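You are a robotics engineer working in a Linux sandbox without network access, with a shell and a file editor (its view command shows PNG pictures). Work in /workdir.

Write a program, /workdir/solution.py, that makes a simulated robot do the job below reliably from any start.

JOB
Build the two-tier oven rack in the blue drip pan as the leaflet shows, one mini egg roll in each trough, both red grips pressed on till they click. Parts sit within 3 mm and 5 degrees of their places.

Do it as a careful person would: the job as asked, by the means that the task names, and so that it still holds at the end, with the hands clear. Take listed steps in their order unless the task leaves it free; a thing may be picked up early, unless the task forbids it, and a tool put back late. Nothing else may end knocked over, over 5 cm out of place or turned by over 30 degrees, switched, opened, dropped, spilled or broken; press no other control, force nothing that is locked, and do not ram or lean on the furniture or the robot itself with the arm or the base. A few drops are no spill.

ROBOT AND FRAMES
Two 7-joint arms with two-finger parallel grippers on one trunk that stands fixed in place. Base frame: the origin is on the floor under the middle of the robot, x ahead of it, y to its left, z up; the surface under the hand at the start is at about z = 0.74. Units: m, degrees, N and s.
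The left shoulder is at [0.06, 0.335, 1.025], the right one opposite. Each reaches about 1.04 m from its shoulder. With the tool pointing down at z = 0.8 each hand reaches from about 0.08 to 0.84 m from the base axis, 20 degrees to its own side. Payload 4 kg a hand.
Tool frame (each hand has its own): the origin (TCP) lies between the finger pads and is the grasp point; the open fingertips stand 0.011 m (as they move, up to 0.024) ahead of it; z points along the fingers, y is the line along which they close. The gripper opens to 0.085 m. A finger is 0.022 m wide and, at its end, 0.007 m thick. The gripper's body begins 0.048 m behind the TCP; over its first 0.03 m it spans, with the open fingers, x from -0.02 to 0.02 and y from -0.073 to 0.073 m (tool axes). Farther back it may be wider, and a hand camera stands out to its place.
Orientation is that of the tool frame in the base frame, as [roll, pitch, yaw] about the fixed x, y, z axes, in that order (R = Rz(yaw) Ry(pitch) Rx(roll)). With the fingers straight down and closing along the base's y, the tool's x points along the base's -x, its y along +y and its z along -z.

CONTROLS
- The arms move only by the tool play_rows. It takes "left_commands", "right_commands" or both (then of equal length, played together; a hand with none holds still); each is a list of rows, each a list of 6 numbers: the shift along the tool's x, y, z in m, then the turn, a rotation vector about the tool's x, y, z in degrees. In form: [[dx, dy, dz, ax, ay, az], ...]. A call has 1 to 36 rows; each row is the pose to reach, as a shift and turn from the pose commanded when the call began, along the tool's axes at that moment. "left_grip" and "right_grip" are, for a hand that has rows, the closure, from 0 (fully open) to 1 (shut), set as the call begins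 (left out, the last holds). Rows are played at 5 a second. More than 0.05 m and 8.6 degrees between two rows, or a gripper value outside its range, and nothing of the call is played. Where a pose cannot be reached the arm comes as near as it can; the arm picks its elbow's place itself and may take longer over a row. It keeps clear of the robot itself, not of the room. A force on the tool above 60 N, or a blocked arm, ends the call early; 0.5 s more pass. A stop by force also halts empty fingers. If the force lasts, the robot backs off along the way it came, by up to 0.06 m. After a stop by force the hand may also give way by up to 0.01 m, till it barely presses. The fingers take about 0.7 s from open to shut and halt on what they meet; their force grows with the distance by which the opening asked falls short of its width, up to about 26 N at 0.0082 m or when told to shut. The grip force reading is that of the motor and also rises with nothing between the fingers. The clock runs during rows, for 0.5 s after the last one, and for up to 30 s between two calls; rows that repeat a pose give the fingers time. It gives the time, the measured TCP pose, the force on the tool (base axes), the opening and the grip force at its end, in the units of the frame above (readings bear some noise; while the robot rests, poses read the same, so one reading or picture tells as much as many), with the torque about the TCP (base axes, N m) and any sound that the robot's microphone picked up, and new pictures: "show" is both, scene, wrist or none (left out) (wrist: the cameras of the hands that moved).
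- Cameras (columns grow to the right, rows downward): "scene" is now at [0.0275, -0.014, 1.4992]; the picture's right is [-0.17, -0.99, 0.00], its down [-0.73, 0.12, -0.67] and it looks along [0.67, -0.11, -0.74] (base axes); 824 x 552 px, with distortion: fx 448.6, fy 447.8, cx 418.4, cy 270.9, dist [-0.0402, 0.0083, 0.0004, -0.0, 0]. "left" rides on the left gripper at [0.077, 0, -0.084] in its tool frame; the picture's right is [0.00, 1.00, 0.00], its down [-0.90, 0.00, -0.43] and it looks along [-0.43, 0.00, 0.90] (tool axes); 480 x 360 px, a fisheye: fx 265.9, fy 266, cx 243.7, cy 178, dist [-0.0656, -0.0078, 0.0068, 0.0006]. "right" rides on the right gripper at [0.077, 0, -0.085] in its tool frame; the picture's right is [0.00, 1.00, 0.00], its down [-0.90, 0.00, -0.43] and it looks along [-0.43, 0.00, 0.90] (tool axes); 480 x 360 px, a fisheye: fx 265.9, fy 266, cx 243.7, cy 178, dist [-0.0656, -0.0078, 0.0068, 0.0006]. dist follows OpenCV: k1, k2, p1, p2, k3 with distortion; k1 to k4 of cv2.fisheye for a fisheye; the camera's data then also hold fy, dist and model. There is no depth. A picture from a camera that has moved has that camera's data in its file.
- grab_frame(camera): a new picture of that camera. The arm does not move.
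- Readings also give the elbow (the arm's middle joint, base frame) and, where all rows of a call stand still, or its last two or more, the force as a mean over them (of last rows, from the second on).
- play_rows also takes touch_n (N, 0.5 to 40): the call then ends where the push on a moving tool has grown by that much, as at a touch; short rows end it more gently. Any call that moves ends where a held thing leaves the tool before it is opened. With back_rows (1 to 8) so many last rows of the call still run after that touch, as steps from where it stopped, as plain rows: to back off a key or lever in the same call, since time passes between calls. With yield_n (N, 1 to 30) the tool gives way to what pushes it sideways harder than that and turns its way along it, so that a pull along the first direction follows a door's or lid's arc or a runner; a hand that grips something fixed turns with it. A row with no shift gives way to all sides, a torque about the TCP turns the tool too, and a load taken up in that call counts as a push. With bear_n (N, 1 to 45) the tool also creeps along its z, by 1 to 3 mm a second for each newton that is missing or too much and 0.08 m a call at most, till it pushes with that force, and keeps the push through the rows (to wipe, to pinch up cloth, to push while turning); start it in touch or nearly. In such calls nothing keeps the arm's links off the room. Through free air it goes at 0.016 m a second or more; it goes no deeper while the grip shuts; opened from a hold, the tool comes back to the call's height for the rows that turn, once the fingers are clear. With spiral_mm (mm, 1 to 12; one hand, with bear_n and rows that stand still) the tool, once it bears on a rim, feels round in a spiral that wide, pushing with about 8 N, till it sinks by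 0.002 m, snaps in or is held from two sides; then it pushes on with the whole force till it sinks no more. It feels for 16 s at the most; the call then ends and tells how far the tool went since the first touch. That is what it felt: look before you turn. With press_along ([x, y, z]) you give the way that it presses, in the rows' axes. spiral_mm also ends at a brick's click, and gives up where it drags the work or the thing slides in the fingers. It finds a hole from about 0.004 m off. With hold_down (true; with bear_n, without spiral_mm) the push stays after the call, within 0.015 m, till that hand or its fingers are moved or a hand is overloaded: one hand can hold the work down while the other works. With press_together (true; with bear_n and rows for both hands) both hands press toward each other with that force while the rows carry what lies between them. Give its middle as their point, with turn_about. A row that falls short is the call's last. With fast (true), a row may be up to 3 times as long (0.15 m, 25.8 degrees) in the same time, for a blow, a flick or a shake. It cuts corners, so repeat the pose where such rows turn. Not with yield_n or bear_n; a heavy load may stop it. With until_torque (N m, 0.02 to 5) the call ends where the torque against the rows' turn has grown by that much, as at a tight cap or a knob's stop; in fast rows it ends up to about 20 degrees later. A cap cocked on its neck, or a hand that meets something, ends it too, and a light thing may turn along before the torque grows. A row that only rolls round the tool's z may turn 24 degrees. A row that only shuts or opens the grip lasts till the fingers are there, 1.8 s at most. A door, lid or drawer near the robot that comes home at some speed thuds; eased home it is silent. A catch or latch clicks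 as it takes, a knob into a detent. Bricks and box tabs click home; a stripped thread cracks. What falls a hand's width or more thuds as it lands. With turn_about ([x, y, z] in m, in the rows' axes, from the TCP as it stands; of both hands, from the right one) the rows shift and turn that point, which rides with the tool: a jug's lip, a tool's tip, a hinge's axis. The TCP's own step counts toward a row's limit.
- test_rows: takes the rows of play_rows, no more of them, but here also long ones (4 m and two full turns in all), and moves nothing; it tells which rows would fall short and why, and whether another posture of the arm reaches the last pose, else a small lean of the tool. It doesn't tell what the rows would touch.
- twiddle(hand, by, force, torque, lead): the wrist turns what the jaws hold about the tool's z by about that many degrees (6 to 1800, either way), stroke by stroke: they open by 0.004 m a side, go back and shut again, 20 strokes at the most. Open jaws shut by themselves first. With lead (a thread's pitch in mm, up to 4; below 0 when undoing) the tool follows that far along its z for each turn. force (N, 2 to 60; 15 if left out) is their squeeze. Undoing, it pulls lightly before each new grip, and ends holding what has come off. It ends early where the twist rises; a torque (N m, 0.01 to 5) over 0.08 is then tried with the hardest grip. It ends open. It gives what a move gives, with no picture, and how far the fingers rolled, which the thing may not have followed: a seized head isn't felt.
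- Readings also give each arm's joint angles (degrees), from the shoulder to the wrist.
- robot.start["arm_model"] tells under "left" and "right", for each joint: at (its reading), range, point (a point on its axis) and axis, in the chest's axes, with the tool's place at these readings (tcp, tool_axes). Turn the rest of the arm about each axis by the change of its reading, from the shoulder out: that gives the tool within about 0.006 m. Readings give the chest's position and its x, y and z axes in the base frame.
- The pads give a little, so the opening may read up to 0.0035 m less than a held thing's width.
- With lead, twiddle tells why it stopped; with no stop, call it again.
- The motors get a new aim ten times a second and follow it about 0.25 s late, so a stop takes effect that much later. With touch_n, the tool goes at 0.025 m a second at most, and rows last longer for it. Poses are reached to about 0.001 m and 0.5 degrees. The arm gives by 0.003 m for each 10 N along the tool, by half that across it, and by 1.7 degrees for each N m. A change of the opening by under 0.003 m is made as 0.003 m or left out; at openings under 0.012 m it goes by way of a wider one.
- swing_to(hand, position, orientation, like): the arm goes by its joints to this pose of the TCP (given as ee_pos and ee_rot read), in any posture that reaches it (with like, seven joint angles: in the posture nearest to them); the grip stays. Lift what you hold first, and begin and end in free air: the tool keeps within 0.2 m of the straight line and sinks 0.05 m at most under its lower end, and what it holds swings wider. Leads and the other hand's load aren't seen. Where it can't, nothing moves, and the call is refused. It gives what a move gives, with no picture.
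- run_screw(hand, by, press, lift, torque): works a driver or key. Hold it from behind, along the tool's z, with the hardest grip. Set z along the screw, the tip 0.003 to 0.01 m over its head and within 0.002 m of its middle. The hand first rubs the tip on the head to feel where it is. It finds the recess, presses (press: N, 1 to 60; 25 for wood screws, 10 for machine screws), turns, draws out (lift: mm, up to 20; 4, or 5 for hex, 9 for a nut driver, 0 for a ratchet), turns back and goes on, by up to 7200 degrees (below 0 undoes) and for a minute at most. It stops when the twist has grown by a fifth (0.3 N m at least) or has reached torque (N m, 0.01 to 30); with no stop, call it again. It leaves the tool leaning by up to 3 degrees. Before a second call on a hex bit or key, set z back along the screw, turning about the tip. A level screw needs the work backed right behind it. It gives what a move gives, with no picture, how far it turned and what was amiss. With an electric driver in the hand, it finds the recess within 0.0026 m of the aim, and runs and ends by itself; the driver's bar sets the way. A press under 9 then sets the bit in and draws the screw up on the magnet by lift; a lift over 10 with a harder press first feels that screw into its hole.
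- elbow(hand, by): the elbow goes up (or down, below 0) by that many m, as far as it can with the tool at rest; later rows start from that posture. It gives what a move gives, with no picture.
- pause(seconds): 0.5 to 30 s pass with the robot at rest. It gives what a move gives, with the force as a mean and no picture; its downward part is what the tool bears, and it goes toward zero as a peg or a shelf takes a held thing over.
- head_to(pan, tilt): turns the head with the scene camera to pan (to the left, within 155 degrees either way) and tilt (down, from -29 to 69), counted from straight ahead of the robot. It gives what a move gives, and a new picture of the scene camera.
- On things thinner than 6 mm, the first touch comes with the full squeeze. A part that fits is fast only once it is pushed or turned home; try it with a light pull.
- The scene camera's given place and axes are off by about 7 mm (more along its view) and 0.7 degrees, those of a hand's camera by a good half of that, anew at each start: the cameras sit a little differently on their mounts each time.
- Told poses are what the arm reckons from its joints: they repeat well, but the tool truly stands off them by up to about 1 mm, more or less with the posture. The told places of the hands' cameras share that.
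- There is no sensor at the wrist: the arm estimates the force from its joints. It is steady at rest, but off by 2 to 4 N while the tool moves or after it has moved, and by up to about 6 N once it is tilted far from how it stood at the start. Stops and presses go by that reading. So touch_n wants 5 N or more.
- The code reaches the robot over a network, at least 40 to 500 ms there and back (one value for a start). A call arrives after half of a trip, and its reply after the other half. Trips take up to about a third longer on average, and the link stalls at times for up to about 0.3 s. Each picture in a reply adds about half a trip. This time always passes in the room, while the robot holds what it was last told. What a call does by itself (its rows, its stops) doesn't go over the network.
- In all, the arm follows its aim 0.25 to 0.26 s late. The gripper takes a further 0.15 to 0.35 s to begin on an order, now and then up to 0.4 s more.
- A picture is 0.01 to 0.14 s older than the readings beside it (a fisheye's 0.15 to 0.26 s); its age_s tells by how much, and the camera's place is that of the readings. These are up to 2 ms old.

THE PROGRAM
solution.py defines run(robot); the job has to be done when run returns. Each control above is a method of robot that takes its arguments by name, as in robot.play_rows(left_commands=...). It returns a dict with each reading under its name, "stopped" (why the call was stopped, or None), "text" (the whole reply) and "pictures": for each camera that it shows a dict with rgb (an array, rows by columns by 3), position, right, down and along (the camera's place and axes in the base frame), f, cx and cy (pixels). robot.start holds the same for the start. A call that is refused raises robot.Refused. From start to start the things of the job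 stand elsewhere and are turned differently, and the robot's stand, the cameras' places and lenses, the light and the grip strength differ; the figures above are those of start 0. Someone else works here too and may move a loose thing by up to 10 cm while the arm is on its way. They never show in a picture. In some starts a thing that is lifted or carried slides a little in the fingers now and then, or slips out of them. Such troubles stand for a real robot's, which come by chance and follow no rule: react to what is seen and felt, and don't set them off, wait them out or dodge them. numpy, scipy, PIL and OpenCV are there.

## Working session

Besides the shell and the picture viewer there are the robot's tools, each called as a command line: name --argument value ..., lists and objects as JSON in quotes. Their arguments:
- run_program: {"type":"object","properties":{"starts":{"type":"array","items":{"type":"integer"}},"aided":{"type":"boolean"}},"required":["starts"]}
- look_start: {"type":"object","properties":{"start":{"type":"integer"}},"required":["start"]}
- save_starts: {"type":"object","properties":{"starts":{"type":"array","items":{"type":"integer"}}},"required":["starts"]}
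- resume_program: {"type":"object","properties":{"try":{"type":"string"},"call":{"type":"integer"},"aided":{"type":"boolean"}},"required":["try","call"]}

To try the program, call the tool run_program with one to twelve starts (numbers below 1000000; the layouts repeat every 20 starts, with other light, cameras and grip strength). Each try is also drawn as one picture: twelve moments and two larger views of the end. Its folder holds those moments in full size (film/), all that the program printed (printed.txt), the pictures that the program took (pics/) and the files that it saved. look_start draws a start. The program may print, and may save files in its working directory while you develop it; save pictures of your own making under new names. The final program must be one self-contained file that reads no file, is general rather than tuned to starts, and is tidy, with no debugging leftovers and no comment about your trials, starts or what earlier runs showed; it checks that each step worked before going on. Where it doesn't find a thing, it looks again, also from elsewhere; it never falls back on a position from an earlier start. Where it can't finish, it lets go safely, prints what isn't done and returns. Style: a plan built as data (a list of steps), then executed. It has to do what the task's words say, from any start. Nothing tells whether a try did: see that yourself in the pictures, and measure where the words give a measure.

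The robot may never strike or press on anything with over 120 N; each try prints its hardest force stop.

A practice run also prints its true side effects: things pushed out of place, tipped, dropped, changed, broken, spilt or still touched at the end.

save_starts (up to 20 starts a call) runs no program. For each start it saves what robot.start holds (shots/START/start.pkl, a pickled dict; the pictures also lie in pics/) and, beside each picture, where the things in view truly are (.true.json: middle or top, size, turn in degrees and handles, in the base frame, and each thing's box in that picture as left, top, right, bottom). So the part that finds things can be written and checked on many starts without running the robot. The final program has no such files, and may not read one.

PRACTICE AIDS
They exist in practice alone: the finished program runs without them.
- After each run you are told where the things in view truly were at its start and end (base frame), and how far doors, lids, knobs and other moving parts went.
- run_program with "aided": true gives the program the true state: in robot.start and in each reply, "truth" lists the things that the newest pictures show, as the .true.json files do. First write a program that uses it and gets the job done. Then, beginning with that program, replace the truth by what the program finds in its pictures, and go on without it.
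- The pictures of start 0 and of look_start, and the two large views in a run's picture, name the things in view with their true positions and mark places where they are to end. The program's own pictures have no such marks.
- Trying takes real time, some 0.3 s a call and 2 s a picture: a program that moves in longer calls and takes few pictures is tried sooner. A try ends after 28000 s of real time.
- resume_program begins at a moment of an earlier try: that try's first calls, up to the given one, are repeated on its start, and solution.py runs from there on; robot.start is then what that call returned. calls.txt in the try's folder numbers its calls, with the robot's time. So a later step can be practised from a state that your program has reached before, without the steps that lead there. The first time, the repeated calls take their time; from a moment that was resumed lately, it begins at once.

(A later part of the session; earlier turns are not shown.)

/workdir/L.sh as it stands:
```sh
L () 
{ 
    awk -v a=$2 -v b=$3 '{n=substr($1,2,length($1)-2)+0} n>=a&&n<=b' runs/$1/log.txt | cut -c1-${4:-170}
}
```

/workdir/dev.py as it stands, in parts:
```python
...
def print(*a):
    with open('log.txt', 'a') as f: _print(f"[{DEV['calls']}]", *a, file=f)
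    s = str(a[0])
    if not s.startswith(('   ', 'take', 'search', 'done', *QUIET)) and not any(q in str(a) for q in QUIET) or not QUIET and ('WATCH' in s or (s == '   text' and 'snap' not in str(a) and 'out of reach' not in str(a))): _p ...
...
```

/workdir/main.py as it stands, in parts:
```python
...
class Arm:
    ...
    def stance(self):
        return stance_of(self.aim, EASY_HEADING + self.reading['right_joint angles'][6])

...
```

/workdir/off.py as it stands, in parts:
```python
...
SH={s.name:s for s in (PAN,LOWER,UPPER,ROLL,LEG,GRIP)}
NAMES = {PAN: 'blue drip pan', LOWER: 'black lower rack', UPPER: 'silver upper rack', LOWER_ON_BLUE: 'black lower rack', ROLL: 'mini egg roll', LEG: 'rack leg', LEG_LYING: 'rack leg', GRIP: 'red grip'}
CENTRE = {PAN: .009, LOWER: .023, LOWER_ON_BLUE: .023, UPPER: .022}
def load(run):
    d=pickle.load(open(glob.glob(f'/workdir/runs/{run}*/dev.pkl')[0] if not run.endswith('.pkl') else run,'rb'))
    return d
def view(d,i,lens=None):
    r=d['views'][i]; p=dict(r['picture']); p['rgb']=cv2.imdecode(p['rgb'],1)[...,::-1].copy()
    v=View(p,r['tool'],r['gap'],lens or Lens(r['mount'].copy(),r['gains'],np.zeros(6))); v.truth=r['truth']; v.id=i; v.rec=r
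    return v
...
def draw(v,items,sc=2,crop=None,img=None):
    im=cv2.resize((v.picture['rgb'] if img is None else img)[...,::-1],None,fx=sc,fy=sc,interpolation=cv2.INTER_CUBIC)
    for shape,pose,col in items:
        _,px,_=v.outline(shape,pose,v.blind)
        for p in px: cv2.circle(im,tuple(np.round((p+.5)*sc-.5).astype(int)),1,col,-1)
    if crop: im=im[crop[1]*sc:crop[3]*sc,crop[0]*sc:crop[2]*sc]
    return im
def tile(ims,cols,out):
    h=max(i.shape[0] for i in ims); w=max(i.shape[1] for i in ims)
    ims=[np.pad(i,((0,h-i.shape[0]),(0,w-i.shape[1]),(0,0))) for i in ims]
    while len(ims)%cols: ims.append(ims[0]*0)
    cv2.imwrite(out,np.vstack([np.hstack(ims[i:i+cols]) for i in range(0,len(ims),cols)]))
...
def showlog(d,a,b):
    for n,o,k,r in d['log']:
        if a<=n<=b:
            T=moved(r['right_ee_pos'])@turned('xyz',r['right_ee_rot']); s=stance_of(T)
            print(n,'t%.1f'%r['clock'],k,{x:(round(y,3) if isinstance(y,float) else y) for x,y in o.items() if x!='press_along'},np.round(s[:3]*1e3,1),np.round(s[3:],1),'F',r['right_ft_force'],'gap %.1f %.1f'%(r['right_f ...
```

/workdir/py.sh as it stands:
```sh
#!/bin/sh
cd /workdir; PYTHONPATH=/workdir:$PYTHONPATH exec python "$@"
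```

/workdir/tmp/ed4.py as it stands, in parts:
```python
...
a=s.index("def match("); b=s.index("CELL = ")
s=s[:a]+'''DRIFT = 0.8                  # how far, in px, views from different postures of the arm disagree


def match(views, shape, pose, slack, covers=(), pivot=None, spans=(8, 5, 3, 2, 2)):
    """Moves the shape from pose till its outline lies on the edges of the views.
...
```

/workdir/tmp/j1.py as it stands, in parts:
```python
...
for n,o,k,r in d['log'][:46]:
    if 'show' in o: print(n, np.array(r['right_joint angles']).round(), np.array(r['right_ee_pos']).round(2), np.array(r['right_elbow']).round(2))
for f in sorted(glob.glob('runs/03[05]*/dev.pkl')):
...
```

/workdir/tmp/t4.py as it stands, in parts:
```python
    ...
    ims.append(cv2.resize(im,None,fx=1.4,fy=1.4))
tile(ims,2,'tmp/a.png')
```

```bash
cd /workdir && ./py.sh - <<'E'
from off import *
d=load('056_start50'); showlog(d,244,261)
for n,o,k,r in d['log']:
    if 250<=n<=261: print(n,r['right_elbow'],r['right_joint angles'])
ims=[]
for i in (250,252,254,256,258,261):
    if i in d['views']:
        v=view(d,i); im=draw(v,[(SH[n],p,(0,255,0)) for n,p,b,h in v.rec['parts'] if n=='upper rack'],1); cv2.putText(im,str(i),(5,25),0,.8,(0,255,255),2); ims.append(cv2.resize(im,None,fx=1.2,fy=1.2))
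tile(ims,3,'tmp/a.png')
E
```

```text
244 t552.9 12 {} [ 457.8 -326.4  916.2] [  -0.1   -0.  -208.1] F [-1.3, -0.5, -0.7] gap 15.6 23.5 
245 t556.1 9 {} [ 601.9 -181.2  915.4] [  -0.2   -0.1 -187.5] F [-1.0, -0.3, 0.0] gap 15.6 23.8 
246 t556.9 1 {} [ 600.7 -180.1  916.1] [   0.6    2.5 -189.8] F [-1.5, -0.7, -1.2] gap 15.6 23.8 
247 t558.1 1 {'right_grip': 0.676} [ 600.7 -180.1  916. ] [   0.6    2.5 -189.8] F [-1.5, -0.7, -1.2] gap 27.6 0.1 
248 t559.6 4 {} [ 600.7 -180.2  916. ] [   0.6    2.5 -189.8] F [-1.5, -0.7, -1.2] gap 27.6 0.0 
249 t561.0 1 {'right_grip': 1.0} [ 600.7 -180.1  916. ] [   0.6    2.5 -189.8] F [-1.4, -0.8, -1.2] gap 0.0 19.8 
250 t561.9 1 {'show': 'wrist'} [ 600.7 -180.1  916. ] [   0.6    2.5 -189.8] F [-1.4, -0.6, -1.2] gap 0.0 19.4 
251 t567.6 24 {} [ 612.4 -199.6  909.6] [  8.6   5.2 -60. ] F [-1.3, -1.5, 0.7] gap 0.0 20.3 
252 t568.5 1 {'show': 'wrist'} [ 612.5 -199.5  909.9] [  8.6   5.1 -60. ] F [-1.3, -1.4, 0.7] gap 0.0 19.3 
253 t572.9 17 {} [ 560.2 -248.4  891.8] [  25.9  -14.8 -120. ] F [-1.7, -2.0, 0.1] gap 0.0 18.9 
254 t573.7 1 {'show': 'wrist'} [ 560.3 -248.5  892. ] [  25.8  -14.9 -119.9] F [-1.7, -2.0, 0.1] gap 0.0 19.2 
255 t578.3 18 {} [ 607.4 -180.   913.3] [  -0.3   -0.1 -180.2] F [-2.3, -4.2, 2.8] gap 0.0 14.2 
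256 t579.3 2 {} [ 607.3 -180.   913. ] [   0.2   -0.1 -179.9] F [-1.8, -4.0, 4.8] gap 0.0 14.3 
257 t580.4 2 {} [ 607.  -179.9  912.8] [   0.2   -0.1 -179.9] F [-2.0, -4.2, 6.8] gap 0.0 13.7 
258 t581.2 1 {'show': 'wrist'} [ 606.9 -179.9  912.8] [   0.2   -0.1 -179.9] F [-1.9, -4.3, 6.6] gap 0.0 14.0 
259 t585.2 15 {} [ 586.7 -159.4  906.8] [  -8.5   -4.7 -240. ] F [-1.4, -1.3, 0.5] gap 0.0 19.2 
260 t586.2 2 {} [ 589.2 -159.1  909.6] [  -8.8   -5.2 -240. ] F [-1.5, -0.4, -0.8] gap 0.0 19.9 
261 t587.1 1 {'show': 'wrist'} [ 589.3 -159.2  909.5] [  -8.8   -5.2 -240. ] F [-1.5, -0.3, -0.8] gap 0.0 19.7 
250 [0.355, -0.33, 1.325] [1.3, 44.9, -27.4, 68.6, 18.2, 73.1, -37.4]
251 [0.394, -0.437, 1.2581] [-16.3, 57.1, -60.4, 65.6, 37.5, 80.3, 84.7]
252 [0.394, -0.437, 1.2581] [-16.3, 57.1, -60.4, 65.6, 37.5, 80.3, 84.7]
253 [0.2669, -0.54, 1.3251] [-43.7, 45.3, -59.2, 105.1, 23.1, 32.4, 41.8]
254 [0.2669, -0.54, 1.3251] [-43.7, 45.2, -59.1, 105.1, 23.1, 32.4, 41.8]
255 [0.3489, -0.3231, 1.3309] [2.6, 43.8, -25.2, 70.5, 18.7, 69.6, -28.4]
256 [0.3492, -0.3249, 1.3309] [2.2, 43.8, -25.5, 70.7, 18.4, 69.3, -27.8]
257 [0.3492, -0.3249, 1.3309] [2.2, 43.7, -25.5, 70.8, 18.4, 69.2, -27.8]
258 [0.3492, -0.3249, 1.3309] [2.2, 43.7, -25.5, 70.9, 18.4, 69.2, -27.8]
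259 [0.3129, -0.246, 1.3511] [19.5, 39.3, -6.6, 77.2, 15.5, 63.8, -91.5]
260 [0.311, -0.2448, 1.351] [19.8, 39.2, -6.4, 77.0, 15.8, 63.8, -91.7]
261 [0.3119, -0.2451, 1.3511] [19.8, 39.2, -6.4, 76.9, 15.8, 63.8, -91.7]
```

```bash
cd /workdir && source L.sh; L 056_start72 349 430 150 | grep -v "load\|fit \|unmoved\|SLID" | awk '{$1=$1};1' | cut -c1-130 | head -24; ./py.sh - <<'E'
from off import *
d=load('056_start72'); showlog(d,367,378)
ims=[]
ids=[i for i in d['views'] if 364<i<386]
for i in ids[:6]:
    v=view(d,i); im=draw(v,[(SH[n],p,(0,255,0)) for n,p,b,h in v.rec['parts'] if n=='red grip'],1); cv2.putText(im,str(i),(5,25),0,.8,(0,255,255),2); ims.append(im)
tile(ims,3,'tmp/a.png')
E
```

```text
[349] INJECT drop at [-54.24 -6.67 75. ]
[349] red grip on to the tab at 100 mm: injected drop
[350] red grip on to the tab at 100 mm: the red grip has slipped out of the hand
[358] search red grip 1 missing 0 cpu 60
[369] take red grip cost 8.1 [ 0.63 -0.27 0.77 -2.18 4.88 -176.55] -> [ 0.63 -0.23 0.88 -0.44 5.53 -175.47]
[372] red grip on to the tab at 100 mm: something is in the way
[375] take red grip cost 10.1 [ 0.63 -0.27 0.77 -2.32 4.81 -174.99] -> [ 0.63 -0.23 0.88 -0.44 5.53 -175.47]
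[378] red grip on to the tab at 100 mm: something is in the way
[386] search red grip 1 missing 0 cpu 73
[395] take red grip cost 0.2 [ 0.63 -0.28 0.77 10.06 -0.37 -265.63] -> [ 0.49 -0.42 0.77 11.43 0. -270. ]
[402] took gap 42.4 F 34.6 [-0.1, 48.7, -0.5, 79.0, -12.1, 52.6, -78.8]
[407] lowered short -0.9 [-3.1, 0.3, 5.8] [-22.0, 41.6, -3.5, 106.0, -14.0, 36.2, -59.1]
[412] take red grip cost 0.0 [ 0.49 -0.42 0.77 0. 0. -180.09] -> [ 0.63 -0.23 0.88 -0. 0. -175.47]
[419] took gap 15.2 F 34.6 [-23.5, 37.4, -17.0, 106.3, 16.2, 39.1, -2.7]
[424] lowered short -0.3 [-3.8, 0.8, 6.9] [-0.1, 45.3, -20.3, 73.3, 16.7, 62.0, -17.3]
[425] text ['heard: snap']
[428] done: red grip on to the tab at 100 mm
[430] VERDICT ok lower rack 1.0/1.0/0 egg roll 1.1/1.1/0 leg 1.6/1.0/0 upper rack 1.0/0.0/0 red grip 0.8/0.8/1
[430] cpu 77 views 131
367 t961.5 1 {'show': 'wrist'} [ 624.6 -262.6  834.9] [   9.5    2.5 -255.1] F [-3.1, 0.8, 1.7] gap 0.0 24.8 
368 t964.5 8 {} [ 632.1 -289.   832.3] [  29.     7.9 -255. ] F [-4.3, -1.0, 1.7] gap 0.0 25.0 
369 t965.6 1 {'show': 'wrist'} [ 632.1 -289.   832.5] [  29.     7.9 -255. ] F [-4.4, -1.0, 1.7] gap 0.0 25.4 
370 t970.6 18 {'right_grip': 0.648} [ 632.9 -268.5  862.4] [  -2.4    4.9 -176.5] F [-2.8, 1.5, 1.8] gap 30.0 0.1 
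371 t973.1 9 {'touch_n': 14} [ 633.6 -268.9  841.4] [  -1.9    4.4 -176.4] F [-1.8, -0.6, 1.9] gap 30.0 0.0 stopped in row 8 (right hand): the force
372 t974.4 2 {} [ 632.9 -267.7  862.9] [  -2.6    5.2 -177. ] F [-3.8, 0.1, 1.6] gap 30.0 0.0 
373 t978.2 13 {} [ 599.4 -297.1  825.1] [   6.5   -6.5 -135.3] F [-3.5, -2.2, -0.1] gap 30.0 0.1 
374 t979.5 2 {} [ 601.1 -297.4  826.1] [   6.9   -7.  -134.7] F [-2.7, -0.1, 1.7] gap 30.0 0.0 
375 t980.6 1 {'show': 'wrist'} [ 601.  -297.4  826. ] [   6.9   -7.  -134.7] F [-2.7, -0.2, 1.7] gap 30.0 0.1 
376 t984.2 11 {'right_grip': 0.648} [ 633.3 -269.6  857.7] [  -2.1    4.6 -174.8] F [-2.1, -2.1, 0.6] gap 30.0 0.0 
377 t986.6 8 {'touch_n': 14} [ 635.5 -269.   840.3] [  -1.3    3.9 -174.7] F [-2.7, 0.0, 3.2] gap 30.0 0.1 stopped in row 8 (right hand): the force
378 t987.9 2 {} [ 633.  -269.7  857.4] [  -2.4    4.9 -175.2] F [-0.7, -0.1, 1.9] gap 30.0 0.1 
```

```bash
cd /workdir && ls && cat src/e_bench.py
```

```text
L.sh
__pycache__
dev.py
ed.py
exp_drop.py
exp_gap.py
exp_roll.py
exp_w2.py
exp_wedge.py
inj.py
main.py
mk.sh
mki.sh
off.py
pics
py.sh
runs
shots
solution.py
src
src_c4
src_c5
src_c6
src_c7
src_c8
src_c9
start0
tmp
xlib.py
xvis.py
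# ---------------------------------------------------------------- what the robot knows of the table

def obstacle(xs, ys, zs, rounding=0.001):
    return Shape('obstacle', 0, None, [box(xs, ys, zs)], [], rounding=rounding)


TRUNK = Part(obstacle((-200, 130), (-200, 200), (0, 1700), 0.05), np.eye(4))
TABLE_TOP = Part(obstacle((0, 1200), (-1000, 1000), (-100, 0)), moved(TABLE * Z))
LEAFLET = obstacle((0, 200), (-330, 330), (0, 310))
SUPPORTS = {ROLL: obstacle((-72, 72), (-38, 38), (-17, -5)), LEG: obstacle((-21, 21), (-21, 21), (-43, -23))}

SURVEYS = [[(-0.1, 0.3, -90), (-0.1, 0.1, -90), (-0.12, -0.1, -90), (-0.03, -0.3, -90), (-0.15, -0.15, -180),
            (-0.1, 0.2, -180)],
           [(-0.05, 0.38, -210), (-0.2, 0.05, -150), (0, 0, -180), (-0.2, -0.35, -150), (0.1, -0.33, -150)]
           ]                             # from the pan's middle, and heading
CALIBRATION = [(-60, 15, 0.3), (-60, -10, 0.19), (-150, 30, 0.2), (-150, -20, 0.24), (-240, -10, 0.19),
               (-240, 15, 0.3)]          # heading, lean and distance
ALL_ROUND = [(-60, 10), (-120, 35), (-180, 0), (-240, 15)]   # heading and lean
PERCHES = (-0.002, 0.01, 0.022, 0.036, 0.06, 0.08, 0.1)      # how far above its rest a fallen part may lie
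LANES = (None, 0.03, 0.13)                                   # detours, this far in front of the pan's middle
ROLL_SHIFTS = (-0.024, -0.016, -0.008, 0.008, 0.016, 0.024)  # along its axis, where its long sides still fit
FALLEN = np.array([0.01, 0.01, 0.01, 12, 12, 10])


def lying(shift, turn):
    """The slack of a part whose height and level are set by what it rests on."""
    return np.array([shift, shift, 0, 0, 0, turn])


def convincing(found, share=0.6):
    return found.share > share and found.witnesses > 0


def overlap(part, other):
    """Whether the part would take up room that the other one has."""
    middle = carried(part.pose, np.vstack(part.shape.solid)).mean(axis=0, keepdims=True)
    if PAN in (part.shape, other.shape):
        return False
    if part.shape in FRAMES and other.shape in FRAMES:
        return norm(part.place - other.place) < 0.02
    if part.shape in FRAMES or other.shape in FRAMES and part.looks is not LEG:
        return False
    return norm(part.place - other.place) < 0.014 or crowding(middle, [other], 0.006) > 1


def facing(pose, direction):
    """Of a part's two like ends, the pose with its x axis toward direction."""
    return pose if pose[:3, 0] @ direction >= 0 else pose @ turned('z', 180)


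def centred(local):
    """A rack's pose on its base, set square and in the middle."""
    return raised(facing(np.eye(4), local[:3, 0]), local[2, 3])


def wood_gains(views):
    """Colour gains that bring the table top to the colour WOOD."""
    r, g, b = np.vstack([view.picture['rgb'][~view.blind] for view in views]).T.astype(float)
    wood = (r > g) & (g > 1.15 * b) & (r > 1.6 * b) & (r > 60)
    return WOOD / np.median([r[wood], g[wood], b[wood]], axis=1)


class Bench:
    """The parts as last seen, and the moves and looks that keep clear of them."""

    def __init__(self, robot):
        self.arm = Arm(robot)
        self.parts, self.fixtures = [], [TRUNK]
        self.held = self.in_hand = None
        self.middle = np.array([0.58, -0.18, TABLE])
        self.as_laid_out = True
        self.lost_at = {}
        self.mirages = []        # where a part seemed to be but did not show from close by

    def one(self, shape):
        return next(part for part in self.parts if part.shape is shape)

    def loose(self, shape):
        return [part for part in self.parts if part.shape is shape and not part.base and part is not self.held]

    def missing(self, shape):
        return shape.count - sum(part.shape is shape for part in self.parts)

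    def in_pan(self, part):
        return (abs(carried(inv(self.one(PAN).pose), part.place)[:2]) < (0.12, 0.08)).all()

    def others(self, *skipped):
        return [part for part in self.parts + self.fixtures if part not in (self.held, *skipped)]

    def bulk(self, gap):
        """Points that stand for the hand and its load, in the tool's frame."""
        load = [carried(self.in_hand, blocks(self.held.shape)[2])] if self.held else []
        return np.vstack([finger_points(round(gap, 3)), BODY, *load])

    def travel(self, tool, gap=None):
        """Goes up, across and down to this pose, as low as is clear; a load is not carried far over the food."""
        if self.arm.cramped:
            self.arm.go_home()
        start, end = self.arm.stance, stance_of(tool)
        points, others = self.bulk(max(self.arm.gap, gap or 0)), [*self.others(), TABLE_TOP]
        best, lowest = (np.inf, None), max(start[2], end[2])
        for height, lane in product(lowest + np.arange(0, 0.2, 0.015), LANES):
            cost = 15 * (height - lowest) + 0.4 * bool(lane)
            if cost > best[0]:
                continue
            across = [np.r_[stance[:2], height, stance[3:]] for stance in (start, end)]
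            if lane:
                across[1:1] = [np.r_[self.middle[0] - lane, stance[1:]] for stance in across]
            tools = [tool_at(stance) for stance in stances_between([across[0], *across], 0.025)]
            cost += sum(crowding(carried(t, points), others, 0.016) + 3 * (strain(t) > 100) for t in tools)
            if self.held and self.held.shape in (LEG, GRIP):
                cost += 0.5 * sum((abs(t[:3, 3] - self.middle)[:2] < (0.08, 0.09)).all() for t in tools)
            best = min(best, (cost, across), key=itemgetter(0))
        tight = crowding(carried(tool, points), others, 0.016) > 1
        self.arm.follow(best[1] if tight else [*best[1], end], **({'right_grip': closure(gap)} if gap else {}))
        (self.arm.feel_to if tight else self.arm.settle)(tool)

    def look(self):
        view = self.arm.look()
        if self.held:
            self.held.pose = view.tool @ self.in_hand
            view.blind |= view.cover(self.held.shape.solid, self.held.pose, 5)
        return view

    def look_as(self, wish, point, distance):
        """Looks at a point from the side that suits wish(heading, lean, sight), as reach and room allow."""
        def option(angles):
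            turn = turned('ZY', angles) @ DOWN
            tool = moved(point - carried(turn, CAMERA + distance * SIGHT)) @ turn
            near = crowding(carried(tool, self.bulk(self.arm.gap)), [*self.others(), TABLE_TOP], 0.02)
            return wish(*angles, turn[:3, :3] @ SIGHT) + strain(tool) + near, tool

        cost, tool = min(map(option, product(range(-300, 1, 15), range(-30, 51, 10))), key=itemgetter(0))
        if cost < 100:
            self.travel(tool)
        return self.look()

    def look_at(self, point, distance, heading, lean=15):
        return self.look_as(lambda h, l, _: ((h - heading) / 40) ** 2 + ((l - lean) / 25) ** 2, point, distance)

    def look_round(self, point, distance):
        return [self.look_at(point, distance, heading, lean) for heading, lean in ALL_ROUND]

    def covers(self, part):
        return [other for other in self.parts if other not in (part, self.held)
                and other.place[2] > part.place[2] - 0.002 and norm(other.place - part.place) < 0.25]

    def sight(self, part, views, slack):
        shifts = np.outer(ROLL_SHIFTS, part.pose[:3, 0]) if part.shape is ROLL else ()
        return best_match(views, part.looks, part.pose, shifts, slack=slack, covers=self.covers(part))

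    def seen(self, part, views, slack, proof=0):
        """Corrects the part's pose from the views, if it shows there."""
        found = self.sight(part, views, slack)
        if there := convincing(found, max(proof, part.shape.proof)):
            part.pose = found.pose
        return there

    def relocate(self, part, view, slack):
        """Corrects the part's pose from the view or from another one; where it doesn't show, it is lost."""
        if part.base:
            self.seen(self.one(PAN), [view], slack)
        if self.seen(part, [view], slack):
            return
        if self.seen(part, [self.look_at(part.place, 0.24, self.arm.stance[5] + 30)], slack):
            self.travel(view.tool)
            return
        if part.base or part.shape is PAN:
            self.follow_pan()
        else:
            self.lose(part)
        raise Trouble(f'the {part.shape.name} is not where it was')

    def lose(self, part):
        self.parts.remove(part)
        self.lost_at[part.shape] = np.r_[part.place[:2], TABLE]

    def vacant(self, part):
        return not any(overlap(part, other) for other in self.others(part, *self.fixtures))

    def genuine(self, part, views):
        """Whether the part is more than a second sighting of known ones."""
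        twins = [other for other in self.others(part) if other.shape is part.shape]
        return self.vacant(part) and stands_out(views, part, twins)

    def candidates(self, shape, views):
        """Poses at which a part of this shape may be, and how far each may be off."""
        fallen, count = not self.as_laid_out and shape is not PAN, 3 * shape.count + 2
        if shape is LEG or not fallen:
            for rest in shape.rests:
                for pose in likely_poses(views, shape, raised(rest, TABLE), count):
                    yield pose, lying(0.01, 10)
        if shape is LEG and fallen:
            for place in np.multiply(LEG_PLACES, MM):
                yield self.one(LOWER).pose @ moved(place), lying(0.003, 0)
        for rest, lift in product(shape.falls or shape.rests, PERCHES if fallen else ()):
            start = Part(shape, raised(rest, TABLE + lift))
            rivals = 50 * (shape is LEG and lift < 0)        # every bright bar looks much like a lying leg
            poses = [pose for pose in likely_poses(views, start.looks, start.pose, count + rivals)
                     if lift < 0.03 or norm((pose - self.one(PAN).pose)[:2, 3]) < 0.15]
            if shape in FRAMES and lift > 0:
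                poses += [likely_tilt(views, start.looks, pose) for pose in poses[:3]]
            yield from product(poses, [FALLEN])

    def sightings(self, shape, views):
        """Every match of the shape that several views bear out."""
        for pose, slack in self.candidates(shape, views):
            part = Part(shape, pose)
            if self.vacant(part):
                found = match(views, part.looks, pose, slack, [other for other in self.covers(part) if other.base])
                if found.share > 0.75 and found.witnesses > 1:
                    yield found

    def search(self, shape, views):
        """Drops the loose parts of this shape that the views belie; adds and returns those that they show."""
        def merit(found):
            return found.share - 0.2 * sum(norm(found.pose[:3, 3] - spot) < 0.015 for spot in self.mirages)

        for part in self.loose(shape):
            if sum(view.shows(part.place) for view in views) > 1 and not self.seen(part, views, lying(0.002, 2)):
                self.parts.remove(part)
        known = len(self.parts)
        if self.missing(shape):
            for found in sorted(self.sightings(shape, views), key=merit, reverse=True):
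                part = Part(shape, facing(found.pose, -Y) if shape in FRAMES else found.pose)
                if self.missing(shape) and self.genuine(part, views):
                    self.parts.append(part)
        return self.parts[known:]

    def sweeps(self, lost=None):
        """Sets of views, taken as they are asked for: round the spot where a part was lost, then of the whole table."""
        if lost in self.lost_at:
            yield self.look_round(self.lost_at.pop(lost), 0.33 if lost in FRAMES else 0.27)
        views = []
        for spots in SURVEYS:
            views += [self.look_at(self.middle + (x, y, 0), 0.36, heading) for x, y, heading in spots]
            self.arm.lens.gains = wood_gains(views)
            yield views

    def survey(self, shapes):
        for views in self.sweeps():
            for shape in shapes:
                self.search(shape, views)
            if not any(map(self.missing, shapes)):
                return
        unseen = [shape.name for shape in shapes if not self.loose(shape)]
        if unseen:
            raise Trouble('found no ' + ' and no '.join(unseen))

    def confirm(self, part):
        """Measures a newly found part from close by, or drops it as a mirage; returns the views."""
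        views = self.look_round(part.place, 0.23 if part.shape in FRAMES else 0.17)
        spot, slack = part.place, lying(0.01, 10) if part.looks in (PAN, LEG) else FALLEN
        if not (self.seen(part, views, slack) and self.genuine(part, views)):
            self.parts.remove(part)
            self.mirages.append(spot)
        return views

    def find(self, shape):
        """Looks for the missing parts of this shape."""
        for views in self.sweeps(shape):
            for _ in range(3):
                near = [view for part in self.search(shape, views) for view in self.confirm(part)]
                if not self.missing(shape):
                    return
                if not near:
                    break
                views = views[:6] + near
        if not self.loose(shape):
            raise Trouble(f'found no {shape.name}')

    def follow_pan(self):
        """Finds the pan anew and takes what is built in it along."""
        pan = self.one(PAN)
        self.lose(pan)
        try:
            self.find(PAN)
            pan.pose = facing(self.one(PAN).pose, pan.pose[:3, 0])
            for part in self.parts:
                if part.base is pan:
                    part.local = centred(part.local)
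        finally:
            self.parts = [pan, *[part for part in self.parts if part.shape is not PAN]]

    def calibrate(self):
        """Learns the camera's true place on the hand from views round the lower rack."""
        rack = self.one(LOWER)
        views = [self.look_at(rack.place + 0.02 * Z, distance, heading, lean)
                 for heading, lean, distance in CALIBRATION]
        found = match(views, LOWER, rack.pose, lying(0.01, 5), spans=(14, 10, 8, 6, 4, 3, 2, 2))
        if found.share < 0.85:
            raise Trouble('the views of the lower rack do not agree')
        self.arm.lens.mount = self.arm.lens.mount @ found.lens_offset
        self.arm.lens.slack = np.zeros(6)
        rack.pose = found.pose
```

```bash
cd /workdir && cat src/f_job.py && cat mk.sh
```

```text
# ---------------------------------------------------------------- choosing a grasp

STEEPEST = -0.49             # the tool's z points down by at least this much


@dataclass
class Move:
    """A grasp (the tool in the part's frame) and where it takes the part."""
    cost: float
    hold: Hold
    grasp: np.ndarray
    goal: np.ndarray


def grasps(pose, holds):
    """Every way to come at a part lying so from above: its hold and the tool's pose in the part's frame."""
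    for hold, sign in product(holds, (1, -1)):
        y = sign * pose[:3, :3] @ hold.axis
        if abs(y[2]) < hold.slant:
            z = (y[2] * y - Z) / np.sqrt(1 - y[2] ** 2)
            frame = moved(hold.point)
            frame[:3, :3] = pose[:3, :3].T @ np.c_[np.cross(y, z), y, z]
            for lean in range(-50, 61, 5):
                yield hold, backed(frame @ turned('y', lean), fingertip(hold.width) - hold.depth)


def awkwardness(tool, shape, hold, others):
    """What it costs to have the hand at this pose, and just short of it."""
    if tool[2, 2] > STEEPEST:
        return np.inf
    cost = (np.degrees(np.arccos(-tool[2, 2].clip(-1, 1))) / 35) ** 2 + (tool[2, 1] / 0.25) ** 2
    cost += max(strain(tool), strain(backed(tool, shape.standoff)), strain(raised(tool, 0.09)))
    if cost < 100:
        cost += crowding(carried(tool, finger_points(hold.opening)), others, 0.01)
        cost += crowding(carried(tool, BODY), [*others, TABLE_TOP], 0.025)
    return cost


def above_floor(grasp, hold, shape, pose):
    """The grasp, drawn back till the fingertips clear what the part stands on at this pose."""
    reach = hold.width / 2 + 0.007
    tips = np.array(list(product((-0.011, 0.011), (-reach, reach), (fingertip(hold.width),))))
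    tool = pose @ grasp
    short = Part(shape, pose).bottom + 0.002 - carried(tool, tips)[:, 2].min()
    return backed(grasp, max(0, short) / max(-tool[2, 2], 0.5))


# ---------------------------------------------------------------- handling

@dataclass(frozen=True)
class Step:
    words: str
    action: str
    shape: Shape = None
    base: Shape = None
    offset: tuple = None     # where the part belongs in the base's frame, in mm

    @property
    def local(self):
        return moved(np.array(self.offset) * MM)


@dataclass
class Fit:
    """How a shape goes home."""
    action: str
    yaws: tuple              # the turns on its base that are all right
    entry: float             # how far above its place it first meets the base
    hover: float             # how far above its place it waits for a last look
    within: tuple            # how near its place it has to be seen afterward, in m and degrees


FITS = {LOWER: Fit('rest', (0, 180), 0.015, 0.11, (0.005, 3)),
        ROLL: Fit('lay', (90, 270), 0.012, 0.06, (0.0019, 3.5)),
        LEG: Fit('plug', tuple(range(0, 360, 10)), 0.014, 0.045, (0.005, 5)),
        UPPER: Fit('rest', (0, 180), 0.014, 0.04, (0.004, 2)),
        GRIP: Fit('click', (0, 180), 0.016, 0.04, (0.003, 5))}
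DITHER = [(0, 0), (0, 0), (1.5, 0), (-1.5, 0), (0, 1.5), (0, -1.5), (2, 2), (-2, -2), (2, -2), (-2, 2)]
INSPECTION = [(-90, 0.2), (-170, 0.2), (-250, 0.2), (-130, 0.17), (-210, 0.17)]      # heading and distance
IN_HAND_SLACK = np.array([0.003, 0.0003, 0.003, 0.3, 4, 0.3])
WEDGE_GAP = 0.0254           # asked for from shut, it leaves the jaws a millimetre narrower than a roll


def in_place(part, goal, failures):
    """Whether the part sits at its goal, either way round; a step that has failed before is judged less strictly."""
    distance, angle = np.multiply(FITS[part.shape].within, 1 + 0.1 * min(failures, 4))
    axis = 2 if part.shape is LEG else 0
    return (norm(part.place - goal[:3, 3]) < distance
            and abs(part.pose[:3, axis] @ goal[:3, axis]) > np.cos(np.radians(angle)))


class Builder(Bench):
    def __init__(self, robot):
        super().__init__(robot)
        self.done = {}           # each finished step and its part
        self.failures = Counter()
        self.vacated = None      # where the racks lay
        self.move = None         # how the part in the hand was taken
        self.local = None        # where it is to go on its base
        self.refuge = None       # where it may be set down instead
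        self.misses = Counter()  # the holds that have failed since the last good one

    def best_move(self, part, pose, goals, holds):
        """The least awkward grasp that takes the part from pose to one of the goals."""
        shape, others = part.shape, self.others(part)
        own_support = SUPPORTS.get(part.looks, shape in FRAMES and LEAFLET)
        beside = [other for other in others if other.shape is not own_support]
        starts = []
        for hold, grasp in grasps(pose, holds):
            if min((goal @ grasp)[2, 2] for goal in (goals[0], goals[-1])) < STEEPEST:
                grasp = above_floor(grasp, hold, shape, pose)
                reluctance = 3 * self.misses[hold] + (hold in shape.rescues)
                starts.append((awkwardness(pose @ grasp, shape, hold, beside) + reluctance, hold, grasp))
        best = Move(np.inf, None, None, None)
        for cost, hold, grasp in sorted(starts, key=itemgetter(0)):
            if cost >= min(best.cost, 100):
                break
            for goal in goals:
                total = cost + awkwardness(goal @ grasp, shape, hold, others) + apart(pose, goal)[1] / 400
                if total < best.cost:
                    best = Move(total, hold, above_floor(grasp, hold, shape, goal), goal)
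        return best

    def take(self, part, move, base=None):
        """Has a last look at the part, grasps it and lifts it clear; base is what it is to be built on."""
        shape, hold = part.shape, move.hold
        if move.cost > 40:
            raise Trouble(f'the {shape.name} cannot be reached')
        self.misses[hold] += 1
        if shape is ROLL:
            self.arm.open_to(0)
        self.travel(backed(part.pose @ move.grasp, shape.standoff), WEDGE_GAP if shape is ROLL else hold.opening)
        self.relocate(part, self.look(), lying(0.006, 5))
        tool = part.pose @ move.grasp
        self.arm.feel_to(raised(tool, 0.024) if shape is ROLL else backed(tool, 0.035))
        empty = self.arm.gap
        if not self.unmoved(part):
            self.lose(part)
            raise Trouble(f'the {shape.name} has moved')
        if not (self.wedge(tool) if shape is ROLL else self.pinch(tool)) or not self.gripping(hold):
            self.let_go(hold.opening, shape.standoff)
            raise Trouble(f'the fingers did not close on the {shape.name}')
        self.misses.clear()
        self.held, self.move = part, move
        self.local, self.refuge = (inv(base.pose) @ move.goal, part.pose) if base else (None, move.goal)
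        self.in_hand = moved((inv(self.arm.tool) @ tool)[:3, 3] * (1, 0, 1)) @ inv(move.grasp)
        self.arm.glide(raised(self.arm.aim, 0.035), stride=0.007)
        if shape is ROLL and self.arm.gap < empty + 0.00015:
            self.slipped()

    def unmoved(self, part):
        found = self.sight(part, [self.look()], lying(0.002, 2))
        return convincing(found, 0.4) and close(found.pose, part.pose, 0.003, 4)

    def come_in(self, tool, force, stride):
        """Tells whether the fingers get to their place without meeting something."""
        self.arm.touch(tool, force=force, stride=stride)
        return apart(self.arm.tool, tool)[0] < 0.003

    def wedge(self, tool):
        """Slides the set jaws down over a roll, which holds it without a dent."""
        there = self.come_in(tool, 14, 0.002)
        short = (self.arm.tool - tool)[2, 3]
        if there and short > 0.0008:
            self.arm.touch(raised(self.arm.aim, -short), force=8)
        return there

    def pinch(self, tool):
        there = self.come_in(tool, 8, 0.005)
        if there:
            self.arm.open_to(0)
        return there

    def gripping(self, hold):
        return abs(self.arm.gap - hold.width + 0.001) < 0.004

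    def let_go(self, gap, distance):
        if self.held:
            self.held.pose = self.arm.tool @ self.in_hand
        self.held = None
        self.arm.open_to(gap)
        self.arm.settle(backed(self.arm.tool, distance))

    def slipped(self):
        part, self.held = self.held, None
        part.pose = self.arm.tool @ self.in_hand
        self.lose(part)
        raise Trouble(f'the {part.shape.name} has slipped out of the hand')

    def check_hold(self, view):
        """Makes sure that the part is still in the hand, and corrects its pose there."""
        part, hold = self.held, self.move.hold
        view = View(view.picture, view.tool, view.gap, view.lens)
        if not self.gripping(hold) or part.shape is ROLL and not stands_out([view], part):
            self.slipped()
        if part.shape not in (ROLL, LEG):
            found = best_match([view], part.looks, part.pose, (-0.005 * Z, -0.01 * Z), slack=IN_HAND_SLACK,
                               pivot=view.tool @ moved((fingertip(hold.width) - 0.008) * Z))
            if convincing(found):
                part.pose, self.in_hand = found.pose, inv(view.tool) @ found.pose

    def tool_for(self, goal):
        return goal @ inv(self.in_hand)

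    def short_of(self, goal):
        return (self.arm.tool @ self.in_hand)[2, 3] - goal[2, 3]

    def lower(self, goal, entry, force):
        """Lowers the part on to its place till it touches; tells how far above the place it stopped."""
        tool = self.tool_for(goal)
        self.arm.settle(raised(tool, entry + 0.015))
        for _ in range(2):
            self.arm.touch(raised(tool, -0.003), force=force)
            if self.short_of(goal) < 0.003:
                break
        return self.short_of(goal)

    def lay(self, goal, entry):
        tool = self.tool_for(goal)
        self.arm.settle(raised(tool, entry + 0.015), stride=0.015)
        self.arm.touch(raised(tool, 0.002), force=6, stride=0.004)
        self.arm.trim(tool)
        return self.short_of(goal) < 0.006

    def rest(self, goal, entry):
        return self.lower(goal, entry, 7) < 0.003

    def plug(self, goal, entry):
        if self.lower(goal, entry, 8) > 0.004:
            self.gauge(goal, entry)
            if self.lower(goal, entry, 8) > 0.007:
                self.arm.bear(8, 3, spiral_mm=6)
        return -0.002 < self.short_of(goal) < 0.007

    def gauge(self, goal, entry):
        """Feels on the rim of the socket how far the leg has slid down in the fingers."""
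        self.arm.glide(raised(self.arm.aim, entry + 0.004), stride=0.01)
        inward = (self.one(LOWER).place - goal[:3, 3]) * (1, 1, 0)
        rim = moved(0.007 * inward / norm(inward) + entry * Z) @ goal
        slide = np.clip(self.lower(rim, 0, 8), 0, 0.02)
        self.in_hand = moved(-slide * self.arm.tool[2, :3]) @ self.in_hand
        self.arm.glide(raised(self.arm.aim, 0.005), stride=0.01)

    def click(self, goal, entry):
        self.arm.heard = ''
        if self.lower(goal, entry, 7) > 0.007:
            return False
        for force in (17, 23, 30):
            self.arm.bear(force, 10)
            if 'snap' in self.arm.heard or 'click' in self.arm.heard:
                return True
        return False

    def seat(self, base, local):
        """Brings the held part to its place on the base, aiming anew after each miss."""
        shape = self.held.shape
        fit = FITS[shape]
        self.travel(raised(self.tool_for(base.pose @ local), fit.hover))
        for aside in DITHER:
            view = self.look()
            self.check_hold(view)
            self.relocate(self.one(PAN) if shape in FRAMES else base, view, lying(0.002, 1))
            goal = base.pose @ moved(np.r_[aside, 0] * MM) @ local
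            if getattr(self, fit.action)(goal, fit.entry):
                return
            self.arm.glide(raised(self.arm.tool, fit.hover - self.short_of(goal)), stride=0.01)
        self.set_down()
        raise Trouble(f'the {shape.name} does not go into its place')

    def set_down(self):
        part, goal = self.held, self.refuge
        self.travel(raised(self.tool_for(goal), 0.03))
        (self.lay if part.shape is ROLL else self.rest)(goal, 0.005)
        self.let_go(self.move.hold.opening, part.shape.standoff)
        part.pose = goal

    def stage_poses(self, rest):
        """Poses on the stretch of table that the two racks have left free."""
        spots = np.linspace(*self.vacated, 9)[1::2, :2, 3]
        return [moved([*spot, TABLE]) @ turned('z', yaw) @ rest for spot, yaw in product(spots, range(0, 360, 30))]

    def lay_out(self, part):
        """Puts a part that has fallen on or among other things on a free stretch of the table."""
        shape = part.shape
        if shape in FRAMES:
            spots = self.vacated if shape is UPPER else self.vacated[:1]
            goals = [spot @ turned('z', yaw) for spot, yaw in product(spots, (0, 180))]
        else:
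            goals = self.stage_poses(shape.falls[0] if shape is LEG else part.rest)
        self.take(part, self.best_move(part, part.pose, goals, [*shape.holds, *shape.rescues]))
        self.check_hold(self.look())
        self.set_down()

    def find_slot(self, grip):
        """Looks at one of the two faces where the grip's slot may be, and turns its pose to suit."""
        def wish(heading, lean, sight):
            return beyond(abs(sight @ grip.pose[:3, 2]), 0.62, 1, 0.05) + ((heading - self.arm.stance[5]) / 200) ** 2

        view = self.look_as(wish, grip.place, 0.17)
        self.relocate(grip, view, lying(0.006, 5))
        if (view.camera[:3, 3] - grip.place) @ grip.pose[:3, 2] > 0:
            grip.pose = grip.pose @ turned('y', 180)
        face = box(range(-2, 3), (-16, -15, 15, 16, *range(-9, 10, 3)), (-14,)).reshape(5, -1, 3)
        red = sample(view.picture['rgb'][..., 0].astype(np.float32),
                     view.pixels(carried(inv(view.camera) @ grip.pose, face)))
        if (red[:, 4:].mean(axis=1) / red[:, :4].min(axis=1)).min() > 0.8:
            grip.pose = grip.pose @ turned('y', 180)

    def stand_up(self, grip):
        """Turns the grip over, a quarter turn at a time, till it stands on its slot."""
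        for _ in range(6):
            self.find_slot(grip)
            if grip.pose[2, 2] > 0.9:
                return
            flat = abs(grip.pose[2, 0]) > 0.7
            rests = [GRIP.rests[1]] if flat else [GRIP.rests[0], GRIP.rests[0] @ turned('z', 180)]
            goals = [pose for rest in rests for pose in self.stage_poses(rest)]
            move = self.best_move(grip, grip.pose, goals, GRIP.holds[1:] if flat else GRIP.holds)
            if move.cost > 5.5 and flat:
                ready = min(self.stage_poses(grip.rest), key=lambda pose: self.best_move(
                    grip, pose, [move.goal] if move.hold else goals, GRIP.holds[1:]).cost)
                if not close(ready, grip.pose, 0.02, 20):
                    move = self.best_move(grip, grip.pose, [ready], GRIP.holds)
            self.take(grip, move)
            self.set_down()
        raise Trouble('the red grip does not come to stand on its slot')

    def choose(self, shape):
        """The part of this shape to take next: one that lies in the pan, or else the least tried and nearest."""
        for part in self.loose(shape):
            if part.snags > 1:
                self.lose(part)
        if self.missing(shape):
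            self.find(shape)
        part = min(self.loose(shape), key=lambda part: (not self.in_pan(part), part.snags, norm(part.place - SHOULDER)))
        part.snags += 1
        return part

    def take_back(self, upper):
        """Goes back in the plan to before the upper rack was put on."""
        self.done = {step: part for step, part in self.done.items() if step.base is not LOWER or step.shape in (ROLL, LEG)}
        upper.base, upper.local = None, upper.pose

    def fetch(self, step):
        """Takes up a part for this step in the grasp that suits its place."""
        shape, base = step.shape, self.one(step.base)
        part = self.choose(shape)
        if shape is GRIP and self.in_pan(part) and part.place[2] < base.place[2]:
            self.take_back(base)
            raise Trouble('the red grip has fallen between the tiers')
        if shape is not ROLL and part.perched or shape is GRIP and self.misses.total() > 1:
            self.lay_out(part)
        if shape is GRIP:
            self.stand_up(part)
        yaws = (0,) if any(other.base is part for other in self.parts) else FITS[shape].yaws
        goals = [base.pose @ step.local @ turned('z', yaw) for yaw in yaws]
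        poses = [part.pose, part.pose @ turned('x', 180)] if part.looks is LEG_LYING else [part.pose]
        holds = shape.holds[:1] if shape is GRIP else shape.holds
        moves = [self.best_move(part, pose, goals, holds) for pose in poses]
        part.pose, move = min(zip(poses, moves), key=lambda option: option[1].cost)
        self.take(part, move, base)

    def prepare(self, _):
        """Finds the parts and learns the camera."""
        self.arm.park_left(np.array([0.35, 0.5]))
        self.arm.go_home()
        self.parts, self.fixtures = [], [TRUNK]
        self.survey([PAN, LOWER])
        pan = self.one(PAN)
        self.middle = pan.place.copy()
        self.fixtures.append(Part(LEAFLET, moved(self.middle + 0.11 * X) @ turned('y', 25)))
        self.calibrate()
        self.relocate(pan, self.look_at(pan.place, 0.24, -90), lying(0.01, 5))
        self.survey([UPPER, ROLL, GRIP, LEG])
        legs = self.loose(LEG)
        x, y, _ = legs[-1].place - legs[0].place
        for leg in legs:         # each stands for its stretch of their holder
            leg.pose = moved(leg.place) @ turned('z', np.degrees(np.arctan2(y, x)))
        self.fixtures += [Part(SUPPORTS[part.shape], part.pose) for part in self.parts if part.shape in SUPPORTS]
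        self.vacated = [self.one(rack).pose for rack in (LOWER, UPPER)]
        self.as_laid_out = False

    def build(self, step):
        """Takes one part to its place and makes sure that it sits there."""
        shape, base = step.shape, self.one(step.base)
        if self.held:
            self.check_hold(self.look())
            if self.local is None:
                self.set_down()
        if not self.held:
            self.fetch(step)
        part = self.held
        self.seat(base, self.local)
        self.let_go(self.move.hold.width + 0.007, shape.standoff)
        part.pose = base.pose @ self.local
        if shape is not GRIP:    # a grip has told by its click
            self.check(part, base, self.failures[step])
        pose = facing(part.pose, base.pose[:3, 0]) if shape in FRAMES else part.pose
        part.base, part.pose, part.snags = base, pose, 0
        return part

    def check(self, part, base, failures):
        view = self.look()
        self.relocate(self.one(PAN) if part.shape in FRAMES else base, view, lying(0.002, 1))
        self.relocate(part, view, lying(0.003, 3))
        goal = base.pose @ self.local
        if not in_place(part, goal, failures):
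            off = norm(part.place - goal[:3, 3])
            raise Trouble(f'the {part.shape.name} sits {off / MM:.1f} mm off its place, or askew')

    def centre(self, _):
        """Measures how the lower rack sits in the pan, and draws it to the middle by a handle."""
        pan, rack = self.one(PAN), self.one(LOWER)
        sockets = np.c_[SOCKETS, np.zeros(4)] * MM
        for allowed in (0.001, 0.0013, 0.002, 0.003):
            views = self.look_round(pan.place, 0.24)
            for frame in (pan, rack):
                if not self.seen(frame, views, lying(0.003, 2)):
                    self.relocate(frame, views[-1], lying(0.003, 2))
            middle = centred(rack.local)
            if norm(carried(rack.local, sockets) - carried(middle, sockets), axis=1).max() < allowed:
                return
            move = self.best_move(rack, rack.pose, [pan.pose @ middle], HANDLE_HOLDS)
            if move.cost > 40:
                break
            self.travel(backed(rack.pose @ move.grasp, 0.06), move.hold.opening)
            self.relocate(pan, self.look(), lying(0.002, 1))
            if self.pinch(rack.pose @ move.grasp):
                rack.local = middle
                self.arm.glide(rack.pose @ move.grasp)
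                self.arm.trim(rack.pose @ move.grasp)
            self.let_go(move.hold.opening, 0.06)
        raise Trouble('the lower rack does not come to the middle of the pan')

    def uncover(self):
        """Makes sure that neither the upper rack nor a grip lies on the lower tier."""
        if self.held:
            self.check_hold(self.look())
            self.set_down()
        if (self.missing(UPPER) or self.one(UPPER).perched) and (upper := self.choose(UPPER)).perched:
            self.lay_out(upper)
        if (self.missing(GRIP) or any(map(self.in_pan, self.loose(GRIP)))) and self.in_pan(grip := self.choose(GRIP)):
            self.lay_out(grip)

    def inspect(self, step):
        """Looks a tier over; a roll or leg that no view shows in its place has its step done again."""
        base = self.one(step.base)
        if step.base is LOWER:
            self.uncover()
        doubts = {done: part for done, part in self.done.items()
                  if done.base is step.base and done.shape in (ROLL, LEG)}
        failures = self.failures[step]
        for heading, distance in INSPECTION:
            view = self.look_at(np.mean([part.place for part in doubts.values()], axis=0), distance, heading, 5)
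            self.relocate(base, view, lying(0.002, 1))
            for done, part in list(doubts.items()):
                part.pose = goal = base.pose @ done.local @ turned('z', FITS[part.shape].yaws[0])
                if self.seen(part, [view], lying(0.003, 3), 0.8 - 0.05 * failures) and in_place(part, goal, failures):
                    del doubts[done]
            if not doubts:
                return
        for done, part in doubts.items():
            del self.done[done]
            self.lose(part)
        raise Trouble('out of place: ' + '; '.join(done.words for done in doubts))


# ---------------------------------------------------------------- the job

PLAN = [
    Step('find the parts', 'prepare'),
    Step('lower rack into the pan', 'build', LOWER, PAN, (0, 0, 4)),
    Step('centre the lower rack', 'centre', base=PAN),
    *[Step(f'egg roll into the lower trough at {x} mm', 'build', ROLL, LOWER, (x, 0, 25)) for x in (-66, -22, 22, 66)],
    *[Step(f'leg into the socket at {x}, {y} mm', 'build', LEG, LOWER, (x, y, z)) for x, y, z in LEG_PLACES],
    Step('check the lower tier', 'inspect', base=LOWER),
    Step('centre the lower tier', 'centre', base=LOWER),
    Step('upper rack on to the legs', 'build', UPPER, LOWER, (0, 0, 72)),
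    *[Step(f'red grip on to the tab at {x} mm', 'build', GRIP, UPPER, (x, 0, 42)) for x in (-100, 100)],
    *[Step(f'egg roll into the upper trough at {x} mm', 'build', ROLL, UPPER, (x, 0, 25)) for x in (-66, 66, -22, 22)],
    Step('check the upper tier', 'inspect', base=UPPER),
]
TRIES = 12


def run(robot):
    builder = Builder(robot)
    while (pending := [step for step in PLAN if step not in builder.done]) and builder.failures[pending[0]] < TRIES:
        step = pending[0]
        try:
            builder.done[step] = getattr(builder, step.action)(step)
            print('done:', step.words)
        except Trouble as trouble:
            builder.failures[step] += 1
            print(f'{step.words}: {trouble}')
            for check in PLAN:
                if check.action in ('inspect', 'centre') and check.base is step.base:
                    builder.done.pop(check, None)
    with suppress(Trouble):
        if builder.held:
            builder.set_down()
    with suppress(Trouble):
        builder.travel(tool_at((0.42, -0.4, 1.0, 0, 0, -150)))
    if pending:
        print('not done:', '; '.join(step.words for step in pending))
#!/bin/sh
# mk.sh dev|final
cd /workdir; cat src/a_*.py src/b_*.py src/c_*.py src/d_*.py src/e_*.py src/f_*.py > main.py
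if [ "$1" = final ]; then cp main.py solution.py; else cat main.py dev.py > solution.py; fi
python -c "import solution"
```

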